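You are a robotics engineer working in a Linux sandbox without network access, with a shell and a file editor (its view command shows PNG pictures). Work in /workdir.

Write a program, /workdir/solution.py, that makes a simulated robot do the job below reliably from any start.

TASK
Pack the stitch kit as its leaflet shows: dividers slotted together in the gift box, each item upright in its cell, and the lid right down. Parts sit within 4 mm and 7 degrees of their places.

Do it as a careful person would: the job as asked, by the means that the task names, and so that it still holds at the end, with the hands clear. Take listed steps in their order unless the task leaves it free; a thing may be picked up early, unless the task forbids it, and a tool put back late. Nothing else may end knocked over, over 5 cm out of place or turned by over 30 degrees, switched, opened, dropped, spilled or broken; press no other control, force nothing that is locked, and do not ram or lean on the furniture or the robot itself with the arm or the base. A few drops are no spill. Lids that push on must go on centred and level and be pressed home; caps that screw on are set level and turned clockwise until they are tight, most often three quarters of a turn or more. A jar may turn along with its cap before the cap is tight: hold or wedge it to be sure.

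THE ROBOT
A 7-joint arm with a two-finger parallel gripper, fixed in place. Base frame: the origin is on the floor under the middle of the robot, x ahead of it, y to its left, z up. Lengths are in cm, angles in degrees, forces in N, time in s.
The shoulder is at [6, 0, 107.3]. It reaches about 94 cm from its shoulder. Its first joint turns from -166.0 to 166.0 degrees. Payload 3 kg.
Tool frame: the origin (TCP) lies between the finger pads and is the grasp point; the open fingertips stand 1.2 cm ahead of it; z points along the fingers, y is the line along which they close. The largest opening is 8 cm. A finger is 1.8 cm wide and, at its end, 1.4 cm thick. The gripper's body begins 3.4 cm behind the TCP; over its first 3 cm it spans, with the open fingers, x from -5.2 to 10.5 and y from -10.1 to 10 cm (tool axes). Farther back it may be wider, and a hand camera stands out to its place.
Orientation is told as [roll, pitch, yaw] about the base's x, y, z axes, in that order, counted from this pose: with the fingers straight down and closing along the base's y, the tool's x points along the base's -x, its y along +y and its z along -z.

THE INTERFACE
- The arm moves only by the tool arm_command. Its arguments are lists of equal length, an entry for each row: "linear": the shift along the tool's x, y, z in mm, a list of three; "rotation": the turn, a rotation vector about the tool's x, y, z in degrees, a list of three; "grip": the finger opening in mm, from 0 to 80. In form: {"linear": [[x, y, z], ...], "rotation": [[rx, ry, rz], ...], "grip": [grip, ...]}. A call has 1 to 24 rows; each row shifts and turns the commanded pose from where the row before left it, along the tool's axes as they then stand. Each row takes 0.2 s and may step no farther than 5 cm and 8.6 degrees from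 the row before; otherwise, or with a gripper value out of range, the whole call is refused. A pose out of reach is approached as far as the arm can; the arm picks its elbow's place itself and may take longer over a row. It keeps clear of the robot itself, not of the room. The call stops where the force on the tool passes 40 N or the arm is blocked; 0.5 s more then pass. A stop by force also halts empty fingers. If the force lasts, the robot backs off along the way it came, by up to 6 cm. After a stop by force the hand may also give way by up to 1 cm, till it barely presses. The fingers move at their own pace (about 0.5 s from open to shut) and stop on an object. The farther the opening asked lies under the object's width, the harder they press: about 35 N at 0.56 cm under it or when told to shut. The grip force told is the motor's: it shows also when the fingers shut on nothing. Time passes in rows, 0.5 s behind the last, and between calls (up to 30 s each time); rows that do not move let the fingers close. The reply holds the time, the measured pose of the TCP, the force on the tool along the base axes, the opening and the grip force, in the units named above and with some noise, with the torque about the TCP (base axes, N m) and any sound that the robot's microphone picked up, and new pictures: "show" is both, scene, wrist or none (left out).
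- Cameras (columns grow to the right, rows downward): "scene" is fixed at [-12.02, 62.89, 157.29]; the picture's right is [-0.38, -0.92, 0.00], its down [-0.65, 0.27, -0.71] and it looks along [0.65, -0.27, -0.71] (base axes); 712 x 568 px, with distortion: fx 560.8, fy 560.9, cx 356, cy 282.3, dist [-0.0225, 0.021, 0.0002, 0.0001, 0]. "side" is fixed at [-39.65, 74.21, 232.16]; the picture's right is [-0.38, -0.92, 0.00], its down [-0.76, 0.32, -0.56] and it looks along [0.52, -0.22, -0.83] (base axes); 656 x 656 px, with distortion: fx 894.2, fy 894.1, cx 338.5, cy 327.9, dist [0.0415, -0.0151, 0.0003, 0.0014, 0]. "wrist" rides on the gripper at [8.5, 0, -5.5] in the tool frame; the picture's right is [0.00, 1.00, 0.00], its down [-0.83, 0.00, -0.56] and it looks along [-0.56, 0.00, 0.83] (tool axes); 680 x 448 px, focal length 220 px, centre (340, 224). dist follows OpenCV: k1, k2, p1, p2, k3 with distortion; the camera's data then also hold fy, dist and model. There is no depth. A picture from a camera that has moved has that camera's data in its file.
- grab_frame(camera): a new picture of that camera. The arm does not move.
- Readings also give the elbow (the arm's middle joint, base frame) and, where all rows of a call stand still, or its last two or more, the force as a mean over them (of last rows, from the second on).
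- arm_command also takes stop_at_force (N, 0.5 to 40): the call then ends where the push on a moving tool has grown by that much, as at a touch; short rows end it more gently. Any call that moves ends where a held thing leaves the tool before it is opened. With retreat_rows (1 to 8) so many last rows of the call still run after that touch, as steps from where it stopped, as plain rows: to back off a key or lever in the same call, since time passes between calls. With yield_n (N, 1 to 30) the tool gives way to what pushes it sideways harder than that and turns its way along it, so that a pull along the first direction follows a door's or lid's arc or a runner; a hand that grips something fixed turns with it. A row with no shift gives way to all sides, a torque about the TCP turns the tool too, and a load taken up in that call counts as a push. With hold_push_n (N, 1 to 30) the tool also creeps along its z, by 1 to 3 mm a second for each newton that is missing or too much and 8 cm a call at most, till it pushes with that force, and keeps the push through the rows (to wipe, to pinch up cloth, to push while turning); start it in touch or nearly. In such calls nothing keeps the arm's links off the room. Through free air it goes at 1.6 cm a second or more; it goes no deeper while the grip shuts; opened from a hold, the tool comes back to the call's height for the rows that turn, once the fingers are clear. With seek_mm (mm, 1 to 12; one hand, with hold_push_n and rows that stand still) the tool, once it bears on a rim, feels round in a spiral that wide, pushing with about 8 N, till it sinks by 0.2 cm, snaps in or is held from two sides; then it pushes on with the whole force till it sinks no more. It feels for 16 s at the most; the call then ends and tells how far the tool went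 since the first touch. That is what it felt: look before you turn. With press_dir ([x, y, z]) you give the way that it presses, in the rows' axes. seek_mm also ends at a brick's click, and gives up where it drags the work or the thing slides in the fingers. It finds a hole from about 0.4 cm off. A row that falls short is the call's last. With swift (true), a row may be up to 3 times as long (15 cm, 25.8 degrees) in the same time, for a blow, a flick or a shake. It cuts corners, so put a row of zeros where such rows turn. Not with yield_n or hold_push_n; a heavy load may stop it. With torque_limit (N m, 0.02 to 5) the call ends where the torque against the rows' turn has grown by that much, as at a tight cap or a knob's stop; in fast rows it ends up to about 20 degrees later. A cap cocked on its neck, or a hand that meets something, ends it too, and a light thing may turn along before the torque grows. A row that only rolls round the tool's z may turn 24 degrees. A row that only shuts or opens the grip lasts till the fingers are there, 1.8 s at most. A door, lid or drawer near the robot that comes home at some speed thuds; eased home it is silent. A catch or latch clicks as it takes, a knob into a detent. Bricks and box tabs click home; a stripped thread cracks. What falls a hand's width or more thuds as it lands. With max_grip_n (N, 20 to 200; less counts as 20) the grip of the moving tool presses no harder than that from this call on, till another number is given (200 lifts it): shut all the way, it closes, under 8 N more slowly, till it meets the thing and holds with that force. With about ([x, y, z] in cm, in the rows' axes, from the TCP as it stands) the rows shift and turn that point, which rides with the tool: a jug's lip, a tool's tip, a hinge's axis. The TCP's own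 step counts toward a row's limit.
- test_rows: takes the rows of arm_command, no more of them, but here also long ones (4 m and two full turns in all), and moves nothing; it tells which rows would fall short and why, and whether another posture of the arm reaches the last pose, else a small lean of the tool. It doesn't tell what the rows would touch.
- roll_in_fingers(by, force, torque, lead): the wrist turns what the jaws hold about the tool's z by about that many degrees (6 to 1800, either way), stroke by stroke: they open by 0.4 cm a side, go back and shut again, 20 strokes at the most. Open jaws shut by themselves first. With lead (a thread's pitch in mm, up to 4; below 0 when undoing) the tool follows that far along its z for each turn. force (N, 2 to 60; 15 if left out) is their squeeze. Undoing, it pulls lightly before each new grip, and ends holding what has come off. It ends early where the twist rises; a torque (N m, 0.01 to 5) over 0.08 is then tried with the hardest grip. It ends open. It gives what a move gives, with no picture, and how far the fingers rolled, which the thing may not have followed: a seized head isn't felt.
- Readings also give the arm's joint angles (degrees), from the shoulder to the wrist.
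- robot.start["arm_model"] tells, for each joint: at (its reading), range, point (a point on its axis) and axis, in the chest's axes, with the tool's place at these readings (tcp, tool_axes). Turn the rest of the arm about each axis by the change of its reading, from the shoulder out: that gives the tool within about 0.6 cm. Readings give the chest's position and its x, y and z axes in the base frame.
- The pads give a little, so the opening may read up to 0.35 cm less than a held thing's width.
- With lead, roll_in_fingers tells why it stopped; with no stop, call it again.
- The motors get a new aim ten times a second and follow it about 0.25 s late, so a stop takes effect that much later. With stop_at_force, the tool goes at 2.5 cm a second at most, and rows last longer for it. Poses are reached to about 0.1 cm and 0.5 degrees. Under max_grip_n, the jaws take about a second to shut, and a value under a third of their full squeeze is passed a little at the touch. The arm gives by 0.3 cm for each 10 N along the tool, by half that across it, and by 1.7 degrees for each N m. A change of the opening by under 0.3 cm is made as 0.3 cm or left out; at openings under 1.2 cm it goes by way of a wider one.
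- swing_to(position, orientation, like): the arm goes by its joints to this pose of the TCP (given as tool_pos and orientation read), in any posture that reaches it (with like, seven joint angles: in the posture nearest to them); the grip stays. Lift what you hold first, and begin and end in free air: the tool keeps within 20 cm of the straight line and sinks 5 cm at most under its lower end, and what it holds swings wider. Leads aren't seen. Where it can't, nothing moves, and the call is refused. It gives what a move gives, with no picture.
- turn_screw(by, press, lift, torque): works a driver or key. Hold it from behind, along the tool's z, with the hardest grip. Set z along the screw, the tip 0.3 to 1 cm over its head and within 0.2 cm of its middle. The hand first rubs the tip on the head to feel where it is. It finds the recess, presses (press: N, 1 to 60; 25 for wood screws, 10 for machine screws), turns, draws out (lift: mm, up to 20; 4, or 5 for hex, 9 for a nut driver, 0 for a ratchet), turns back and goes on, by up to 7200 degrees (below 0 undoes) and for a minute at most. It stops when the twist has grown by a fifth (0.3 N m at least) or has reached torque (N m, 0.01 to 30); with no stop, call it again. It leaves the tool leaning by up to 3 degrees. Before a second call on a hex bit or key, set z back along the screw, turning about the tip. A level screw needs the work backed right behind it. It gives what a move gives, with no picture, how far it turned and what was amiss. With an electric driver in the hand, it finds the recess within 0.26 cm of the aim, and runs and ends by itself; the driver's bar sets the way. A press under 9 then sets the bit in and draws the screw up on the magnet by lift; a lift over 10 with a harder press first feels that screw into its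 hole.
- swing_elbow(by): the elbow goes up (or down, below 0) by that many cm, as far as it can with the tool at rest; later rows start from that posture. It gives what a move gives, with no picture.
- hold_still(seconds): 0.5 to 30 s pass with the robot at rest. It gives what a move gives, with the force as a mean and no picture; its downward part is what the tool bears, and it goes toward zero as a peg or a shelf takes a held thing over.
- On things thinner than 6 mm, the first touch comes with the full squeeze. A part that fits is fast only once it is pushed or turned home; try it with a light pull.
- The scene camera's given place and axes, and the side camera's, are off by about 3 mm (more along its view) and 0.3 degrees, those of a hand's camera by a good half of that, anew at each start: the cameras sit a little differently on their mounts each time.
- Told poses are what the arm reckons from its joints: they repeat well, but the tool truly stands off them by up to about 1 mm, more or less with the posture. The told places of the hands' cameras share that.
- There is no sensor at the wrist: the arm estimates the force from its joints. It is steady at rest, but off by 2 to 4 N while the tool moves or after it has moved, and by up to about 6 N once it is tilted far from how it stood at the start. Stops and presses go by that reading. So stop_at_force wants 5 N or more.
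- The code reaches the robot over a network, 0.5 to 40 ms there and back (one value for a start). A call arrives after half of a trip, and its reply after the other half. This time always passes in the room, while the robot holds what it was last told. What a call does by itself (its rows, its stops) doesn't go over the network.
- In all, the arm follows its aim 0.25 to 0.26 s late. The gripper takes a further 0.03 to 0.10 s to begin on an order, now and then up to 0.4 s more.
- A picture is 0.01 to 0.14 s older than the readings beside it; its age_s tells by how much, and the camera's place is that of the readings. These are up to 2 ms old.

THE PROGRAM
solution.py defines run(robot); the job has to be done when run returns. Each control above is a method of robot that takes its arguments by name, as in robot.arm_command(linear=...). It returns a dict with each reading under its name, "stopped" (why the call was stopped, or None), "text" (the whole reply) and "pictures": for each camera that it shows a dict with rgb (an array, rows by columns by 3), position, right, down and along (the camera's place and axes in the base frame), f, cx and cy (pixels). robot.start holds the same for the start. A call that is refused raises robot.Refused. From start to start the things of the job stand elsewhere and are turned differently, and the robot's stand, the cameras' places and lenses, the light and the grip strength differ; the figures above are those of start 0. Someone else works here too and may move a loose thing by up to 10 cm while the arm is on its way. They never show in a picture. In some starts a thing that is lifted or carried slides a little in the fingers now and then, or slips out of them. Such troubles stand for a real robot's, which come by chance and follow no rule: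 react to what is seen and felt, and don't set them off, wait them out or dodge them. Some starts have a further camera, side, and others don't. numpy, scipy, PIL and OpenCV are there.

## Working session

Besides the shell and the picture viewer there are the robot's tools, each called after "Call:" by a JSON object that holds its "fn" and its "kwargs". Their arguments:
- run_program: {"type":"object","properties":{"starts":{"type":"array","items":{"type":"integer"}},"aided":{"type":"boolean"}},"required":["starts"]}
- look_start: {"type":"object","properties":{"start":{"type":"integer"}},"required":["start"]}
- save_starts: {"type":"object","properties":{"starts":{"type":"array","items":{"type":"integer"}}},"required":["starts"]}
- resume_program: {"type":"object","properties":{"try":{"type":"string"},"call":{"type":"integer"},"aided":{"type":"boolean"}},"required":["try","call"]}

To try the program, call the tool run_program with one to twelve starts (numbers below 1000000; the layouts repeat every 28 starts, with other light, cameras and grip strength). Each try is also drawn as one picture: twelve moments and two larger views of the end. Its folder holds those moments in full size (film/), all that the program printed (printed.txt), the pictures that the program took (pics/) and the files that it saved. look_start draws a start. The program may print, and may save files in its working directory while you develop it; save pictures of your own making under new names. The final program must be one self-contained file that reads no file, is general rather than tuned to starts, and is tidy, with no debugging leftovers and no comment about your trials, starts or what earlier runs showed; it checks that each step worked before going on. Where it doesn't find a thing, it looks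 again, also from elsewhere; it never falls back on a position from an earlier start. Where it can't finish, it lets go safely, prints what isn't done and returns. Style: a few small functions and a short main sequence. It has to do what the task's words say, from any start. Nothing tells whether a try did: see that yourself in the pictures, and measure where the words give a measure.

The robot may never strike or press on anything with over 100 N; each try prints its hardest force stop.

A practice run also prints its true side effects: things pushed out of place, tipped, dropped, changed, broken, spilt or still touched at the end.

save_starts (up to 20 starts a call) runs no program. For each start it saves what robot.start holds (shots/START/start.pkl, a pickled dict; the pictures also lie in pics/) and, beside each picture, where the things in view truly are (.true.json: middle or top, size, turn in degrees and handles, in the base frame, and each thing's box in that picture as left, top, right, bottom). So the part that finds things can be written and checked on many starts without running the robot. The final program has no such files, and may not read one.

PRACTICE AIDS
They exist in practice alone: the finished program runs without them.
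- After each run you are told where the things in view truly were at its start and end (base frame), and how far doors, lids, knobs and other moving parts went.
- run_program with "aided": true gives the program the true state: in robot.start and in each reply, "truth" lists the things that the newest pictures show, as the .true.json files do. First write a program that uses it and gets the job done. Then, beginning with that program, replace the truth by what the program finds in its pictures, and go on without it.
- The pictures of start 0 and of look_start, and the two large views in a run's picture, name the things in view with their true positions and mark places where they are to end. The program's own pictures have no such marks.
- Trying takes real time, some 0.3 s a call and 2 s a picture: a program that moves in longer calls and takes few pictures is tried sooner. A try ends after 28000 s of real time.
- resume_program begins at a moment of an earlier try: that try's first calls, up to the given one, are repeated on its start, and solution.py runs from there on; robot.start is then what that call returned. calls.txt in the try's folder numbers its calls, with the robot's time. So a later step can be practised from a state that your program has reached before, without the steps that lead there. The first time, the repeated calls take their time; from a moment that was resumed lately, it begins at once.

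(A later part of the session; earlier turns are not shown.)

```bash
cd /workdir; ls; wc -l src/*.py; cat src/10_geom.py src/20_parts.py
```

```text
arm0.py
cov.py
dev_tail.py
devlog.py
edit.py
exp1.py
exp2.py
final.py
geo.py
held.py
m1.pkl
m1.py
m2.pkl
m2.py
m3.py
m4.py
m5.py
mk.sh
mont.py
moves.py
off.py
old
pics
runs
sh.py
shots
solution.py
src
start0
summ.py
t1.py
t10.py
t11.py
t12.py
t13.py
t14.py
t15.py
t16.py
t17.py
t18.py
t19.py
t2.py
t20.py
t21.py
t22.py
t23.py
t24.py
t25.py
t26.py
t27.py
t28.py
t29.py
t3.py
t30.py
t31.py
t32.py
t33.py
t34.py
t35.py
t36.py
t37.py
t38.py
t39.py
t4.py
t5.py
t6.py
t7.py
t8.py
t8m.py
t9.py
tb.py
v
vis0.py
x1.py
x_collect.py
x_div.py
x_drop.py
x_dropper.py
x_flat.py
x_lid.py
x_tip.py
xp.sh
  101 src/10_geom.py
  249 src/20_parts.py
  240 src/30_view.py
  177 src/40_bench.py
  140 src/50_arm.py
  225 src/60_moves.py
  421 src/70_job.py
 1553 total
"""Pack the stitch kit: dividers into the gift box, each item into its cell, then the lid.

Lengths are in cm and angles in degrees. A pose is a 4 x 4 matrix in the base frame.
Things are found by their colours and measured by fitting their edges in the wrist camera.
"""
import copy
import itertools
from typing import NamedTuple

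import cv2
import numpy as np
from numpy.linalg import inv, norm
from scipy.spatial.transform import Rotation

X, Y, Z = np.eye(3)


# ---------------------------------------------------------------- geometry

def shift(x=0.0, y=0.0, z=0.0):
    pose = np.eye(4)
    pose[:3, 3] = x, y, z
    return pose


def turn(axis, angle=1.0):
    """A turn about the origin by the rotation vector axis * angle."""
    pose = np.eye(4)
    pose[:3, :3] = Rotation.from_rotvec(np.multiply(axis, angle), degrees=True).as_matrix()
    return pose


def spot(pose):
    return pose[..., :3, 3]


def apply(pose, points):
    return points @ np.swapaxes(pose[..., :3, :3], -1, -2) + pose[..., None, :3, 3]


def local(pose, point):
    """A point of the base frame in the frame of the pose."""
    return (point - spot(pose)) @ pose[:3, :3]


def unit(vector):
    return vector / (norm(vector, axis=-1, keepdims=True) + 1e-12)


def heading(vector):
    return np.degrees(np.arctan2(vector[1], vector[0]))


def angle_between(a, b):
    return np.degrees(np.arccos(np.clip(unit(a) @ unit(b), -1, 1)))


def swing(a, b):
    """The shortest turn that takes direction a to direction b."""
    axis = np.cross(a, b)
    return turn(unit(axis) if norm(axis) > 1e-9 else X, angle_between(a, b))


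def rotation_vector(pose):
    return Rotation.from_matrix(pose[:3, :3]).as_rotvec(degrees=True)


def corners(x, y, z):
    return np.array(list(itertools.product(x, y, z)), float)


def span(low, high, spacing):
    return np.linspace(low, high, int(np.ceil((high - low) / spacing)) + 1)


def tilt_of(pose):
    return angle_between(pose[:3, 2], Z)


def levelling(pose):
    """The roll about its own x axis that brings a pose's y axis level and its z axis up."""
    return turn(X, heading((pose[2, 2], -pose[2, 1])))


def placed(points, turns):
    """Each of the turns at each of the points."""
    poses = np.tile(turns, (len(points), 1, 1, 1))
    poses[..., :3, 3] += points[:, None]
    return poses.reshape(-1, 4, 4)


def solid_distance(points, half):
    """Signed distance to a block with three half sizes, or to a cylinder with radius and half height."""
    if len(half) == 2:
        points = np.stack([norm(points[..., :2], axis=-1), points[..., 2]], axis=-1)
    beyond = np.abs(points) - half
    return norm(np.maximum(beyond, 0), axis=-1) + np.minimum(beyond.max(-1), 0)


def yaws(step, stop=180):
    return np.array([turn(Z, yaw) for yaw in range(0, stop, step)])


# ---------------------------------------------------------------- the parts and their shapes

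GREENER, REDDER, BRIGHTER, ANY = np.array([(-1, 1, 0), (1, 0, -1), (0.25, 0.25, 0.25), (0, 0, 0)])
SIDES = [(k, side * (X, Y)[k], (Y, X)[k]) for k in (0, 1) for side in (-1, 1)]


def line(start, end, tint=ANY, outward=Z, spacing=0.4):
    """Samples of an edge: rows of point, direction, the tint that ends there, and the side towards which it ends."""
    start, end = np.array(start, float), np.array(end, float)
    count = max(3, int(norm(end - start) / spacing))
    points = start + np.outer((np.arange(count) + 0.5) / count, end - start)
    return np.stack(np.broadcast_arrays(points, unit(end - start), tint, outward), axis=1)


def side_of(half, k, out, along, height=0):
    """The ends of one of the SIDES of a rectangle."""
    middle, run = half[k] * out + height * Z, half[1 - k] * along
    return middle - run, middle + run


def patch(points, normal=Z):
    """Samples of a surface: rows of point and normal. One without a normal shows from all sides."""
    return np.stack(np.broadcast_arrays(points, normal), axis=1)


def border(half, height, spacing, facing=0):
    """Surface samples round a rectangle that face up (0), outward (1) or inward (-1)."""
    return np.concatenate([patch(line(*side_of(half, k, out, along, height), spacing=spacing)[:, 0],
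                                 facing * out if facing else Z) for k, out, along in SIDES])


class Part:
    """A thing at a pose.

    skin: pairs of colour and surface samples; solids: pairs of offset and half sizes;
    alike and similar: the turns that leave it looking the same, and almost so; lying: its tilt when it has fallen over.
    """
    name, pose, colour, skin, solids, alike, similar, lying = "", None, "", [], [], yaws(180, 360), [], 90

    def distance(self, points):
        return np.min([solid_distance(local(self.pose @ offset, points), half) for offset, half in self.solids], axis=0)

    def hulls(self):
        """Points round each of the solids, in the part's own frame."""
        return [apply(offset, corners(*np.outer(half, (-1, 1)))) for offset, half in self.solids]


class Pads(Part):
    """The black finger pads in the tool frame; the wrist camera is calibrated on them."""

    def __init__(self, opening):
        self.half = opening / 2

    def edges(self, _eye):
        back, front, top, tip = -0.82, 0.89, -0.65, 0.83
        runs = [((back, 0.25, top), (back, 0.8, top)), ((front, 0.3, tip), (front, 0.75, tip)),
                ((-0.65, 0.79, top), (0.65, 0.79, top)), ((front, 0.915, -0.5), (front, 0.905, 0.7))]
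        return np.concatenate([line(*((np.array(run) + self.half * Y) * (1, s, 1)), spacing=0.1)
                               for run in runs for s in (-1, 1)])


class Mat(Part):
    """The work mat, with the origin in the middle of its top, and the table under it."""
    name, half, thickness = "mat", np.array([40.0, 17.0]), 0.9
    skin = [("not wood", np.vstack([border(half - 0.3, 0, 3), border(half - 1.2, 0, 3)])),
            ("wood", np.vstack([border(half + 1, -thickness, 3), border(half + 1.6, -thickness, 3)]))]
    solids = [(shift(z=-5), (*half, 5)), (shift(z=-5 - thickness), (200, 200, 5))]

    def edges(self, eye):
        return np.concatenate([line(*side_of(self.half, k, out, along, -self.thickness * (eye @ out > self.half[k])),
                                    GREENER, out, 0.7) for k, out, along in SIDES])

    def inset(self, points):
        """How far inside its edge the points lie."""
        return (self.half - np.abs(local(self.pose, points)[..., :2])).min(-1)

    def sides(self):
        """Left, right, front and back: a frame in the middle of the edge, with y inward, and half its length."""
        return [(self.pose @ shift(*self.half[k] * out) @ turn(Z, heading(out) + 90), self.half[1 - k]) for k, out, _ in SIDES]


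class Leaflet(Part):
    """Origin in the middle of its foot; it leans back towards y."""
    name, lean = "leaflet", turn(X, -29)
    pictures = corners((-16, -14, -11, -4, -2, 2, 4, 8.5, 11, 16, 19), [0], (3.3, 6.6))
    margins = np.vstack([corners(span(-20, 20, 4), [0], [0.5]), corners((-20.5, -19, -7.5, 20.7), [0], (2, 5, 8))])
    skin = [("teal", patch(apply(lean, pictures), -lean[:3, 1])), ("white", patch(apply(lean, margins), -lean[:3, 1])),
            ("wood", patch(corners(span(-20, 20, 4), [-0.8], [0])))]
    solids = [(lean @ shift(0, 4, 12), (22, 4.7, 19.5))]


class Box(Part):
    """Origin in the middle of the rim; x runs along it and y away from the wall with the sticker."""
    name, outer, inner, height, depth = "gift box", (10.9, 5.65), (10.6, 5.35), 4.6, 4.2
    skin = [("teal", np.vstack([border(outer, -0.7, 2, 1), border(outer, -3.5, 2, 1), border(inner, -0.7, 2, -1)])),
            ("not teal", np.vstack([patch(corners(span(-7, 7, 2), (-2, 0, 2), [-3])), border((12, 6.8), -0.5, 3)]))]
    solids = [(shift(-10.75, 0, -2.3), (0.15, 5.65, 2.3)), (shift(10.75, 0, -2.3), (0.15, 5.65, 2.3)),
              (shift(0, -5.5, -2.3), (10.9, 0.15, 2.3)), (shift(0, 5.5, -2.3), (10.9, 0.15, 2.3))]

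    def edges(self, eye):
        edges = []
        for k, out, along in SIDES:
            inner, outer = (side_of(half, k, out, along) for half in (self.inner, self.outer))
            if eye @ out > self.outer[k] + 1:
                edges += [line(*inner, spacing=0.6), line(*outer, BRIGHTER, out - Z, 0.6)]
            elif eye @ out > self.inner[k] + 0.15:
                edges.append(line(*inner, GREENER, Z - out))
            else:
                edges += [line(*outer, GREENER + 0.3 * BRIGHTER, Z + out, 0.6), line(*inner, BRIGHTER, -out - Z, 0.6)]
        return np.concatenate(edges)


class Lid(Part):
    """Origin in the middle of its top, under the knot of the bow."""
    name, outer, height, thickness, seat = "lid", (11.35, 6.1), 1.9, 2.16, shift(z=0.28)
    skin = [("teal", patch(corners((-10.5, -7, -2.5, 2.5, 7, 10.5), (-5.3, -2.8, 2.8, 5.3), [0]))),
            ("ribbon", patch(corners((-10.5, -9, -7.5, 7.5, 9, 10.5), [0], [0]))),
            ("ribbon", patch(corners([0], (-5.3, -4.5, -3.7, 3.7, 4.5, 5.3), [0])))]
    solids = [(shift(z=-0.95), (*outer, 0.95)), (shift(z=0.85), (4.5, 1.1, 0.85))]

    def edges(self, eye):
        edges = []
        for k, out, along in SIDES:
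            if eye @ out < self.outer[k]:
                edges.append(line(*side_of(self.outer, k, out, along), GREENER, out + Z))
            end = self.outer[k] * out
            edges += [line(0.5 * end + 0.8 * side, end + 0.8 * side, GREENER, -side, 0.25) for side in (-along, along)]
        return np.concatenate(edges)


class Divider(Part):
    """Origin in its middle, x along it; slots are open at the top (mouth 1) or the bottom (-1)."""
    thickness, similar = 0.3, [turn(X, 180)]

    def __init__(self, name, half_length, slots, mouth, seat):
        self.name, self.half_length, self.seat = name, half_length, shift(z=1.5 - Box.depth) @ seat
        notch = [(-0.35, 1.5), (-0.19, 1.2), (-0.19, 0), (0.19, 0), (0.19, 1.2), (0.35, 1.5)]
        slotted = [(-half_length, 1.3), (0.15 - half_length, 1.5), *((s + x, z) for s in slots for x, z in notch),
                   (half_length - 0.15, 1.5), (half_length, 1.3)]
        self.outline = np.insert(mouth * np.array([*slotted, (half_length, -1.5), (-half_length, -1.5)]), 1, 0, axis=1)
        self.solids = [(np.eye(4), (half_length, 0.15, 1.5))]
        self.skin = []
        for end in (-1, 1):
            along, beyond = end * span(0.5, half_length - 0.3, 0.8), end * (half_length + np.array([0.5, 0.8, 1.1]))
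            faces = [patch(corners(along, [0.15 * side], (-0.5, 0.8)), side * Y) for side in (-1, 1)]
            self.skin += [("brown", np.vstack(faces)), ("not brown", patch(corners(beyond, [0], (0.5, 1.4)), 0 * Z))]

    def edges(self, eye):
        starts, ends = self.outline, np.roll(self.outline, -1, 0)
        normals = unit(np.cross(ends - starts, Y))
        facing = ((eye - starts) * normals).sum(1) > 0
        edges = []
        for i, (start, end) in enumerate(zip(starts, ends)):
            tint = REDDER + min(normals[i, 2], 0) * BRIGHTER
            edges += [line(start + s * 0.15 * Y, end + s * 0.15 * Y, tint, normals[i] + s * Y)
                      for s in (-1, 1) if (s * eye[1] > 0.15) != facing[i]]
            if facing[i] != facing[i - 1]:
                edges.append(line(start - 0.1 * Y, start + 0.1 * Y, REDDER, normals[i] + normals[i - 1]))
        return np.concatenate(edges)


class Stand(Part):
    """The blocks between which a divider stands at first; it has the pose of that divider."""
    name = "stand"

    def __init__(self, divider):
        self.pose = divider.pose
        self.solids = [(shift(side * (divider.half_length - 1.65), 0, -1), (0.95, 1.15, 0.5)) for side in (-1, 1)]


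class Item(Part):
    """A round item about its z axis: a profile of (radius, height) from top to bottom, and its bands' colours."""

    def __init__(self, name, profile, colours, cell, raised=0.0):
        self.name, self.profile, self.colours = name, np.array(profile, float), colours
        self.radius, self.half_height = self.profile.max(0)
        self.thickness, self.solids = 2 * self.radius, [(np.eye(4), (self.radius, self.half_height))]
        self.seat = shift(4.3 * cell[0], 2.75 * cell[1], self.half_height + raised - Box.depth)
        self.normals = unit(np.diff(self.profile, axis=0)[:, ::-1] * (-1, 1))
        self.lying = 90 + np.degrees(np.arcsin(self.normals[-2, 1])).clip(0)
        self.alike = np.array([turn(X, flip) for flip in ((0, 180) if colours[0] == colours[-1] == "black" else [0])])
        bands = {}
        for upper, lower, normal, colour in zip(self.profile, self.profile[1:], self.normals, colours):
            count = int(norm(lower - upper) / 0.9 + 0.6)
            for share in (np.arange(count) + 0.5) / max(count, 1):
                radius, height = upper + share * (lower - upper)
                points, radial = self.ring(radius, height, int(4 + 6 * radius))
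                bands.setdefault(colour, []).append(patch(points, normal[0] * radial + normal[1] * Z))
        self.skin = [(colour, np.concatenate(rings)) for colour, rings in bands.items()]
        self.colour = min(bands, key=lambda colour: colour in ("pale", "cream"))
        if self.colour == "steel":    # it mirrors its surroundings, so it shows by its rim alone
            rim, middle = (patch(self.ring(radius, self.half_height, 16)[0]) for radius in (self.radius, 0.8))
            self.skin += [("edge", rim), ("not edge", middle), ("not yellow", middle)]

    @staticmethod
    def ring(radius, height, count):
        angles = np.arange(count) * 2 * np.pi / count
        radial = np.transpose([np.cos(angles), np.sin(angles), 0 * angles])
        return radius * radial + height * Z, radial

    def hulls(self):
        return [np.concatenate([self.ring(radius, height, 12)[0] for radius, height in self.profile[1:-1]])]

    def resting(self, tilt):
        """The pose in which it touches the ground at the origin's height when tilted about y."""
        lean = turn(Y, tilt)
        return shift(z=-apply(lean, self.hulls()[0])[:, 2].min()) @ lean

    def edges(self, eye):
        edges = []
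        for i in range(1, len(self.colours)):
            points, radial = self.ring(*self.profile[i], int(8 + 20 * self.profile[i, 0]))
            above, below = (((eye - points) * (r * radial + z * Z)).sum(1) > 0 for r, z in self.normals[i - 1:i + 1])
            shown = above | below if self.colours[i - 1] != self.colours[i] else above != below
            edges.append(np.stack([points, np.cross(Z, radial), 0 * points, radial], axis=1)[shown])
        for upper, lower, (r, z) in zip(self.profile, self.profile[1:], self.normals):
            cosine = (r * upper[0] + z * (upper[1] - eye[2])) / (r * norm(eye[:2]) + 1e-9)
            if abs(cosine) < 1 and upper[1] - lower[1] > 0.4:
                for side in (-1, 1):
                    angle = np.arctan2(eye[1], eye[0]) + side * np.arccos(cosine)
                    radial = np.array([np.cos(angle), np.sin(angle), 0])
                    edges.append(line(*(r * radial + z * Z for r, z in (upper, lower)), spacing=0.25))
        return np.concatenate(edges)


def spool(colour, cell):
    top, end = [(0, 1.9), (0.28, 1.9), (0.95, 1.9), (1.39, 1.9), (1.39, 1.62)], ["black", colour, "cream", "cream"]
    return Item(colour + " spool", top + [(r, -z) for r, z in top[::-1]], end + [colour] + end[::-1], cell)


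def kit_dividers():
    return [Divider("long divider", 10.5, (-6.45, -2.15, 2.15, 6.45), 1, np.eye(4)),
            *(Divider("short divider", 5.25, [0], -1, shift(x) @ turn(Z, 90)) for x in (-2.15, 2.15, -6.45, 6.45))]


def kit_items():
    """The items in the leaflet's order. A cell is (column, row): the row by the sticker is -1, the other 1."""
    tin = [(1.65, 0.83), (1.65, -0.85), (0, -0.85)]
    return [*(spool(colour, (2 - i, 1)) for i, colour in enumerate(("purple", "blue", "green", "yellow", "red"))),
            Item("pin tin", [(0, 0.85), *tin], ["steel"] * 3, (-1, -1)),
            Item("tape measure", [(0, 0.85), (0.71, 0.85), (1.72, 0.82), (1.72, -0.82), (0, -0.85)],
                 ["pale", "orange", "orange", "orange"], (1, -1)),
            Item("thimble", [(0, 1.1), (0.5, 1.1), (0.78, 0.6), (0.92, -1.1), (0, -1.1)], ["brass"] * 4, (0, -1)),
            Item("bead pot", [(0, 1.85), (1.5, 1.85), (1.5, 1.0), (1.45, -1.85), (0, -1.85)],
                 ["pale", "pale", "pink", "pink"], (-2, -1)),
            spool("black", (2, -1)),
            Item("white tin", [(0, 0.85), (1.17, 0.85), *tin], ["yellow", "pale", "pale", "pale"], (-1, -1), 1.7)]
```

```bash
cd /workdir; cat src/30_view.py src/40_bench.py
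```

```text
# ---------------------------------------------------------------- pictures: colours and edges

# hue, its tolerance, least and most saturation, least and most brightness
COLOURS = {"red": (0, 5, 0.65, 1, 0.15, 1), "orange": (26, 12, 0.48, 1, 0.35, 1), "brown": (33, 9, 0.5, 1, 0.15, 1),
           "wood": (26, 12, 0.16, 0.45, 0.4, 1), "brass": (44, 14, 0.4, 1, 0.12, 1),
           "yellow": (50, 12, 0.45, 1, 0.3, 1), "green": (116, 16, 0.27, 1, 0.12, 1),
           "teal": (168, 32, 0.14, 0.55, 0.12, 1), "blue": (223, 10, 0.45, 1, 0.12, 1),
           "purple": (278, 20, 0.33, 1, 0.12, 1), "pink": (330, 21, 0.3, 0.72, 0.25, 1),
           "black": (0, 180, 0, 1, 0, 0.25), "white": (0, 180, 0, 0.15, 0.75, 1), "cream": (0, 180, 0, 0.6, 0.2, 1),
           "pale": (0, 180, 0, 0.2, 0.35, 1), "steel": (0, 180, 0, 0.35, 0, 1), "ribbon": (324, 30, 0.2, 0.8, 0.25, 1),
           "lit brown": (44, 7, 0.32, 1, 0.72, 1)}


class View:
    """One picture with the place of its camera. free tells for each pixel how far the sight is unobstructed."""

    def __init__(self, picture, camera=None, gains=None):
        self.rgb = np.asarray(picture["rgb"], np.float32)
        self.camera = told_camera(picture) if camera is None else camera
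        self.eye = spot(self.camera)
        self.focal = np.array([picture["f"], picture.get("fy", picture["f"])])
        self.centre = np.array([picture["cx"], picture["cy"]]) - 0.5
        self.radial = picture.get("dist", (0, 0))[:2]
        self.free = np.zeros(self.rgb.shape[:2], np.float32)
        self.free[2:-2, 2:-2] = 300
        self.balance(grey_gains(self.palest()) if gains is None else gains)

    def project(self, points):
        ahead = local(self.camera, points)
        flat = ahead[..., :2] / np.maximum(ahead[..., 2:], 0.01)
        if any(self.radial):
            square = np.minimum((flat ** 2).sum(-1, keepdims=True), 1)
            flat = flat * (1 + square * (self.radial[0] + square * self.radial[1]))
        return flat * self.focal + self.centre

    def shows(self, points):
        """The pixels of some points, and whether the points are in plain sight."""
        pixels = self.project(points)
        return pixels, sample(self.free, pixels) > norm(points - self.eye, axis=-1) + 0.1

    def covered(self, points, margin):
        """The rows and columns of the pixels that a convex thing covers."""
        mask, points = np.zeros(self.free.shape, np.uint8), points[local(self.camera, points)[:, 2] > 0.1]
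        if len(points):
            hull = cv2.convexHull(np.clip(self.project(points), -5000, 5000).round().astype(np.int32))
            cv2.polylines(cv2.fillConvexPoly(mask, hull, 1), [hull], True, 1, 2 * margin)
        return np.nonzero(mask)

    def without(self, parts, hidden=()):
        """The same picture, with what lies on or behind some parts left out, and all where the hidden ones show."""
        view = copy.copy(self)
        view.free = self.free.copy()
        for part in parts:
            for (offset, half), hull in zip(part.solids, part.hulls()):
                rows, columns = self.covered(apply(part.pose, hull), 1)
                camera, half = inv(part.pose @ offset) @ self.camera, np.array([half[0], *half][-3:])
                rays = np.insert((np.column_stack([columns, rows]) - self.centre) / self.focal, 2, 1, axis=1)
                rays = unit(rays @ camera[:3, :3].T) + 1e-9
                entry = ((-half * np.sign(rays) - spot(camera)) / rays).max(1)
                farthest = norm(apply(part.pose, hull) - self.eye, axis=1).max()
                free = 0 if part in hidden else np.minimum(entry, farthest)
                view.free[rows, columns] = np.minimum(view.free[rows, columns], free)
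        return view

    def balance(self, gains):
        balanced = np.minimum(cv2.GaussianBlur(self.rgb, (3, 3), 0.6) * np.float32(gains) / 255, 1)
        self.hsv, self.maps = cv2.split(cv2.cvtColor(balanced, cv2.COLOR_RGB2HSV)), {}
        self.glare = np.clip(10 * np.sort(balanced)[..., 1] - 9, 0, 1)

    def palest(self):
        """The colours of the palest pixels that are not overexposed."""
        colours = self.rgb[self.rgb.max(2) < 250]
        return colours[colours.min(1) >= np.percentile(colours.min(1), 90)]

    def colours_at(self, points):
        pixels, seen = self.shows(points)
        return sample(self.rgb, pixels)[seen]

    def colour(self, name):
        """For each pixel, how well it has a colour, from 0 to 1; allows for colours paling in full light."""
        if name.startswith("not "):
            return 1 - self.colour(name[4:])
        if name == "edge" and name not in self.maps:
            slopes = [cv2.Sobel(self.hsv[2] ** 0.5, -1, *order) for order in ((1, 0), (0, 1))]
            self.maps[name] = cv2.GaussianBlur(np.clip(6 * np.hypot(*slopes) - 0.4, 0, 1), (3, 3), 0)
        if name not in self.maps:
            (hue, saturation, value), (middle, tolerance, *limits) = self.hsv, COLOURS[name]
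            unpaled = saturation * (1 + 1.5 * self.glare) + (name == "brown") * 0.5 * np.maximum(value - 0.7, 0)
            misses = [(np.abs((hue - middle + 180) % 360 - 180) - tolerance) / 80,
                      limits[0] - unpaled, saturation - limits[1], limits[2] - value, value - limits[3]]
            self.maps[name] = np.clip(1 - 10 * np.max(misses, axis=0), self.colour("lit brown") if name == "brown" else 0, 1)
        return self.maps[name]


def grey_gains(colours):
    """The gains for red, green and blue that make most of these colours grey."""
    typical = np.median(colours, axis=0)
    return np.clip(typical.max() / typical, 1, 1.5)


def told_camera(picture):
    camera = shift(*picture["position"])
    axes = np.transpose([picture["right"], picture["down"], picture["along"]])
    camera[:3, :3] = Rotation.from_matrix(axes).as_matrix()
    return camera


def sample(image, pixels):
    """Bilinear values of an image at pixel places; zero outside it."""
    flat = np.clip(pixels, -9, 9999).reshape(-1, 1, 2).astype(np.float32)
    parts = [cv2.remap(image, flat[i:i + 30000], None, cv2.INTER_LINEAR) for i in range(0, len(flat), 30000)]
    return np.concatenate(parts or [[]]).reshape(pixels.shape[:-1] + image.shape[2:])


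def coloured(views, colour, points):
    """Those of the points at or beside which a colour shows in most of the pictures that see them, the surest first."""
    votes = 0
    for view in views:
        pixels, seen = view.shows(points)
        votes = votes + seen * (sample(cv2.dilate(view.colour(colour), np.ones((7, 7))), pixels) - 0.45)
    return points[np.argsort(-votes)[:(votes > 0).sum()]]


def likeness(views, part, poses):
    """How well the pictures' colours bear out each of the poses, from 0 to 1."""
    if len(poses) > 2000:
        return np.concatenate([likeness(views, part, some) for some in np.array_split(poses, 2)])
    shares = []
    for colour, skin in part.skin:
        points, normals = apply(poses, skin[:, 0]), skin[:, 1] @ np.swapaxes(poses[:, :3, :3], 1, 2)
        weight, match = 0.2, 0.14
        for view in views:
            pixels, seen = view.shows(points)
            facing = np.maximum((unit(view.eye - points) * normals).sum(-1) - 0.1, 0) + (norm(skin[:, 1], axis=1) == 0)
            doubt = 0.15 * facing.sum(1) / len(views)
            weight = weight + (facing * seen).sum(1) + doubt
            match = match + (facing * seen * sample(view.colour(colour), pixels)).sum(1) + 0.25 * doubt
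        shares.append(match / weight)
    return np.prod([np.ones(len(poses)), *shares], axis=0) ** (1 / max(len(shares), 1))


def climb(views, part, poses, slack):
    """For each of the poses, that of the best likeness nearby; slack is as for fit."""
    random = np.random.default_rng(0)
    for scale in (1, 0.7, 0.5, 0.3, 0.2):
        steps = np.vstack([np.zeros(6), random.normal(size=(40, 6)) * slack * scale])
        moves = np.tile(np.eye(4), (len(steps), 1, 1))
        moves[:, :3, 3], moves[:, :3, :3] = steps[:, :3], Rotation.from_rotvec(steps[:, 3:], degrees=True).as_matrix()
        scores = likeness(views, part, (poses[:, None] @ moves).reshape(-1, 4, 4)).reshape(len(poses), len(moves))
        poses = poses @ moves[scores.argmax(1)]
    return poses


def likeliest(views, part, poses, count):
    """The few poses that have the best likeness and are not all alike."""
    scores, chosen = likeness(views, part, poses), []
    while len(chosen) < count and scores.max(initial=0) > 0.3:
        chosen.append(scores.argmax())
        difference = np.abs(poses - poses[chosen[-1]])
        scores[(spot(difference).max(1) < 1) & (difference[:, :3, 2].max(1) < 0.6)] = 0
    return poses[chosen]


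def match_edges(view, pose, edges, radius):
    """For each edge sample: the offset to the picture's edge, its weight, and whether it is in view.

    The last result holds the offset's derivatives by a shift and a turn in the part's own axes.
    """
    def at(points):
        return view.project(apply(pose, points))

    points, directions, tints, outward = edges.swapaxes(0, 1)
    pixels, seen = view.shows(apply(pose, points))
    along = unit(at(points + 0.01 * directions) - pixels)
    across = along[:, ::-1] * [-1, 1]
    steps = np.arange(-radius - 1, radius + 1.01, 0.25)
    ray = pixels[:, None] + steps[:, None] * across[:, None]
    profile = sum(sample(view.rgb, ray + k * along[:, None]) for k in (-1, 0, 1)) / 3
    rise, steps = profile[:, 8:] - profile[:, :-8], steps[4:-4]
    side, tinted = np.sign(((at(points + 0.01 * outward) - pixels) * across).sum(1))[:, None], tints.any(1)
    strength = np.where(tinted[:, None], np.maximum(-side * (rise * tints[:, None]).sum(2), 0), norm(rise, axis=2))
    inner = strength[:, 1:-1]
    peaks = np.where((inner >= strength[:, :-2]) & (inner >= strength[:, 2:]), inner, 0)
    best = np.argmax(np.sqrt(peaks) * np.exp(-0.5 * (steps[1:-1] / radius) ** 2), axis=1)
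    peak = peaks[np.arange(len(best)), best]
    crest = np.maximum(strength - 0.7 * peak[:, None], 0) * (np.abs(steps - steps[best + 1, None]) < 1.6)
    offset = crest @ steps / (crest.sum(1) + 1e-9)
    slope = np.transpose([((at(points + 0.001 * axis) - pixels) * across).sum(1) / 0.001 for axis in np.eye(3)])
    weight = np.minimum(peak / np.where(tinted, 16, 28), 1) ** 2 * seen
    return offset, weight, seen, np.hstack([slope, np.radians(np.cross(points, slope))])


def fit(views, part, pose, slack, radii=(6, 4, 3, 2, 2)):
    """Refine a pose till the part's edges lie on the pictures'.

    slack tells how far it may plausibly shift and turn along its own axes.
    Returns a score, which is the share of the edges that were found times the likeness, and the pose.
    """
    stiffness, moved = 1 / (np.square(slack) + 1e-6), np.zeros(6)
    edges = [part.edges(local(pose, view.eye)) for view in views]
    for radius in radii:
        found = [match_edges(view, pose, some, radius) for view, some in zip(views, edges)]
        offset, weight, seen, slope = (np.concatenate(column) for column in zip(*found))
        step = np.zeros(6)
        for scale in (1.0, 0.5, 0.3, 0.3):
            trust = slope.T * weight / (1 + ((offset - slope @ step) / (scale * radius)) ** 2)
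            step = np.linalg.solve(trust @ slope + np.diag(stiffness), trust @ offset - stiffness * moved)
        moved += step
        pose = pose @ shift(*step[:3]) @ turn(step[3:])
    agreement = weight * np.exp(-0.5 * (offset - slope @ step) ** 2)
    share = agreement.sum() / max(seen.sum(), 0.5 * len(seen) / len(views))
    return share * likeness(views, part, pose[None])[0], pose


def best(results, edge=1.0):
    """The best of some pairs of score and pose; the others must beat the first by a factor."""
    first, *others = results
    other = max(others, key=lambda result: result[0], default=first)
    return other if other[0] > edge * first[0] else first


def refit(views, part, pose, slack):
    """The fit from the pose, or a clearly better one from beside it."""
    nudges = [shift(*way * axis) for axis, free in zip(np.eye(3), slack) if free > 0.3 for way in (-0.8, -0.3, 0.3, 0.8)]
    nudges += [turn(Z, yaw) for yaw in (-5, 5) if slack[5] > 2]
    score, pose = best((fit(views, part, pose @ nudge, slack) for nudge in [np.eye(4), *nudges]), 1.06)
    return best([(score, pose), *(fit(views, part, pose @ flip, slack) for flip in part.similar if slack[4] > 2)])


def search(views, part, poses, slack, taken=()):
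    """The best score and pose that can be reached from some rough poses, apart from the points that are taken."""
    def vacant(poses):
        return norm(spot(poses)[..., None, :] - np.reshape(taken, (-1, 3)), axis=-1).min(-1, initial=9) > 1.2

    poses = climb(views, part, likeliest(views, part, poses[vacant(poses)], 12), slack)
    fits = [fit(views, part, pose, slack) for pose in likeliest(views, part, poses[vacant(poses)], 4)]
    score, pose = best([(0.0, None), *(result for result in fits if vacant(result[1]))])
    return refit(views, part, pose, slack) if score > 0.15 else (score, pose)


# ---------------------------------------------------------------- where the things are

SHOULDER = np.array([6.0, 0.0, 107.3])
FOUND, SURE = 0.27, 0.5    # the scores from which a thing counts as seen, and as surely seen
# how far a pose may be off, along and about a part's own axes
ON_GROUND = np.array([0.5, 0.5, 0.02, 0, 0, 2.5])
UPRIGHT = np.array([0.4, 0.4, 0.02, 0, 0, 0])
LYING = np.array([0.05, 0.4, 0.4, 12, 0, 0])
FLAT = np.array([0.4, 0.03, 0.4, 0, 4, 0])
ASKEW = np.array([0.4, 0.4, 0.4, 8, 8, 4])


class Unfinished(Exception):
    """A step of the job cannot be done."""


class Bench:
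    """The things on the table, as last seen."""

    def __init__(self):
        self.box, self.lid, self.mat, self.leaflet = Box(), Lid(), Mat(), Leaflet()
        self.dividers, self.items = kit_dividers(), kit_items()
        self.parts = [self.lid, *self.dividers, *self.items]
        self.stands, self.packed = [], []

    def things(self, *but):
        things = [self.mat, self.leaflet, self.box, *self.stands, *self.parts]
        return [thing for thing in things if thing.pose is not None and thing not in but]

    def clearance(self, points, *but):
        """The distance of each point from the nearest thing."""
        return np.min([thing.distance(points) for thing in self.things(*but)], axis=0)

    def seat(self, part):
        return self.box.pose @ part.seat

    def update(self, part, pose):
        """Take a part to be at a pose, or at one that is alike and nearer to how it was.

        A spool first seen lying has toppled off the mat, top first. What is packed goes along with the box.
        """
        before = part.pose
        if before is None:
            before = min((side for side, _ in self.mat.sides()), key=lambda side: local(side, spot(pose))[1]) @ turn(X, 90)
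        poses, axis = pose @ part.alike, 2 if isinstance(part, Item) else 0
        part.pose = poses[np.argmax(poses[:, :3, axis] @ before[:3, axis] + 2 * poses[:, 2, 2])]
        if isinstance(part, Item):
            yaw = heading(part.pose[:3, 2] + 1e-4 * self.box.pose[:3, 1])
            part.pose = shift(*spot(pose)) @ turn(Z, yaw) @ turn(Y, tilt_of(part.pose))
        for inside in self.packed if part is self.box else ():
            inside.pose = part.pose @ inv(before) @ inside.pose

    def in_box(self, points, margin=0):
        return (np.abs(local(self.box.pose, points)[..., :2]) - margin < Box.outer).all(-1)

    def ground(self, points):
        """The points, brought down to the table, the mat or the floor of the box."""
        height = self.mat.pose[2, 3] - Mat.thickness * (self.mat.inset(points) < 0)
        return np.column_stack([points[:, :2], np.where(self.in_box(points), self.box.pose[2, 3] - Box.depth, height)])

    def grid(self, spacing, margin=0):
        """Points on the ground over the mat and a margin round it."""
        return self.ground(apply(self.mat.pose, corners(*(span(-h - margin, h + margin, spacing) for h in self.mat.half), [0])))

    def spot_box(self, views, around, reach, heights):
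        """Search round a point for the box, before the height of the table is known."""
        across = span(-reach, reach, 2.5)
        points = around + corners(across, across, heights)
        points = points[(norm(points - SHOULDER, axis=1) < 95) & (points[:, 0] > -20)]
        score, pose = search(views, self.box, placed(points, yaws(15)), (1, 1, 1, 0, 0, 5))
        if score > FOUND:
            self.box.pose = pose if pose[:3, 1] @ (spot(pose) - SHOULDER) > 0 else pose @ turn(Z, 180)
        return score > FOUND

    def spot_furniture(self, views):
        """Find the mat under the box, and the leaflet behind it."""
        slants = np.array([turn(Z, yaw) for yaw in range(-30, 31, 5)])
        poses = self.box.pose @ placed(corners(span(-12, 12, 1.5), span(-12, 12, 1.5), [-Box.height]), slants[2:-2])
        score, self.mat.pose = search(views, self.mat, poses, (0.6, 0.6, 0, 0, 0, 1.2))
        note("mat", score)
        if score < 0.15:
            raise Unfinished("the mat cannot be seen")
        poses = self.mat.pose @ placed(corners(span(-30, 30, 1.5), span(17, 38, 1), [-Mat.thickness]), slants)
        poses = poses[[likeness(views, self.leaflet, poses).argmax()]]
        self.leaflet.pose = climb(views, self.leaflet, poses, (1, 0.7, 0, 0, 0, 3))[0]

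    def rough_poses(self, views, part):
        """The ways in which a part may rest, the commonest first: poses at which its colour shows, and their slack."""
        square, level = turn(Z, heading(self.mat.pose[:3, 0])), self.mat.pose[2, 3]

        def showing(colour, points, height, turns):
            return placed(coloured(views, colour, points + height * Z)[:40000 // len(turns)], square @ turns)

        if part is self.box:
            points = self.grid(1.5, -2) * (1, 1, 0) + (level + Box.height) * Z
            yield placed(points[norm(points - spot(part.pose), axis=1) < 16], square @ yaws(12)), 1.6 * ON_GROUND
        elif part is self.lid:
            for height, tilt in ((0, 0), (4, 0), (2.5, 25), (2, 10)):
                turns = yaws(10, 360 if tilt else 180) @ turn(X, tilt)
                yield (showing("ribbon", self.grid(1, 4) * (1, 1, 0), level + Lid.height + height, turns),
                       ASKEW if height else ON_GROUND)
        elif isinstance(part, Divider):
            yield showing("brown", self.grid(0.5), 1.5, yaws(15)), ON_GROUND
            yield showing("brown", self.grid(1, 6), 0.15, yaws(15) @ turn(X, 90)), FLAT
            turns = np.vstack([yaws(15) @ turn(Y, pitch) @ turn(X, roll) for pitch in (-22, 0, 22) for roll in (-45, 0, 45, 90)])
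            yield showing("brown", np.vstack([self.grid(1.2, 4) + height * Z for height in range(6)]), 0.5, turns), ASKEW
        else:
            band = dict(part.skin)[part.colour][:, 0, 2].mean()
            yield showing(part.colour, self.grid(0.5, 9), part.half_height + band, shift(z=-band)[None]), UPRIGHT
            lying = turn(Y, part.lying)
            yield showing(part.colour, self.grid(0.7, 9), part.resting(part.lying)[2, 3], yaws(30, 360) @ lying), LYING
            leaning = turn(Z, -90) @ part.resting(28)[None]
            yield np.vstack([side @ placed(corners(span(-half, half, 0.5), (-0.4, -0.9), [-Mat.thickness]), leaning)
                             for side, half in self.mat.sides()]), ASKEW
            in_box = self.grid(0.8)[self.in_box(self.grid(0.8))]
            for height, tilt in ((2.8, 30), (4.4, 10), (4.4, 90)):
                yield showing(part.colour, in_box, height, yaws(45, 360) @ turn(Y, tilt)), ASKEW

    def find(self, views, part):
        """Search for a part in all the ways in which it may rest; returns the score and the pose."""
        found, taken = (0.0, None), [spot(other.pose) for other in self.things(part) if type(other) is type(part)]
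        for poses, slack in self.rough_poses(views, part):
            odds = 0.85 if slack is ASKEW else 1
            if found[0] > 0.7 * odds:
                break
            score, pose = search(views, part, poses, slack, taken)
            found = best([found, (odds * score, pose)])
        return found

    def slack(self, part):
        """In which ways a part's pose can be off, as it rests."""
        sunk = apply(part.pose, part.hulls()[0])[:, 2].min() - self.ground(spot(part.pose)[None])[0, 2]
        if part is self.box or abs(sunk) < 0.25 and tilt_of(part.pose) < 0.5:
            return UPRIGHT if isinstance(part, Item) else ON_GROUND
        if abs(sunk) < 0.25 and abs(tilt_of(part.pose) - part.lying) < 0.5:
            return LYING if isinstance(part, Item) else FLAT
        return ASKEW

    def apart(self, views, part):
        """The pictures without the other things; the walls of the box stay as the background of a divider in it."""
        walled = isinstance(part, Divider) and part.pose is not None and self.in_box(spot(part.pose))
        others = self.things(part, self.mat, self.box if walled else None)
        if part is self.box:
            others = [other for other in others if other is self.lid]
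        like = [other for other in others if type(other) is type(part) is Divider and part.pose is None]
        return [view.without(others, like) for view in views]

    def confirm(self, views, part):
        """The score and the pose of a part near where it was."""
        return refit(self.apart(views, part), part, part.pose, self.slack(part))

    def follow(self, views, part):
        """Measure a part again, where it was or wherever it has gone; returns whether it was seen."""
        score, pose = self.confirm(views, part)
        note("follow", part.name, score, pv(inv(part.pose) @ pose))
        if score < SURE or part is self.box or tilt_of(pose) > 0.5:
            score, pose = best([(score, pose), self.find(self.apart(views, part), part)], 1.15)
            note("   then", score, pv(inv(part.pose) @ pose))
        seen = score > (FOUND if norm(spot(pose - part.pose)) < 3 else 1.4 * FOUND)
        if seen:
            self.update(part, pose)
        return seen

    def survey(self, views, parts):
        """Search for those of some parts that are not where they were; one that is not seen has no pose."""
        for part in parts:
            if part.pose is not None:
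                score, pose = self.confirm(views, part)
                part.pose = pose if score > SURE else None
        for least in (SURE, FOUND):
            for part in sorted(parts, key=lambda part: part.colour == "steel"):
                score, pose = self.find(self.apart(views, part), part) if part.pose is None else (0, None)
                if score > least:
                    note("found", part.name, score, local(self.box.pose, spot(pose)), tilt_of(pose))
                    self.update(part, pose)
```

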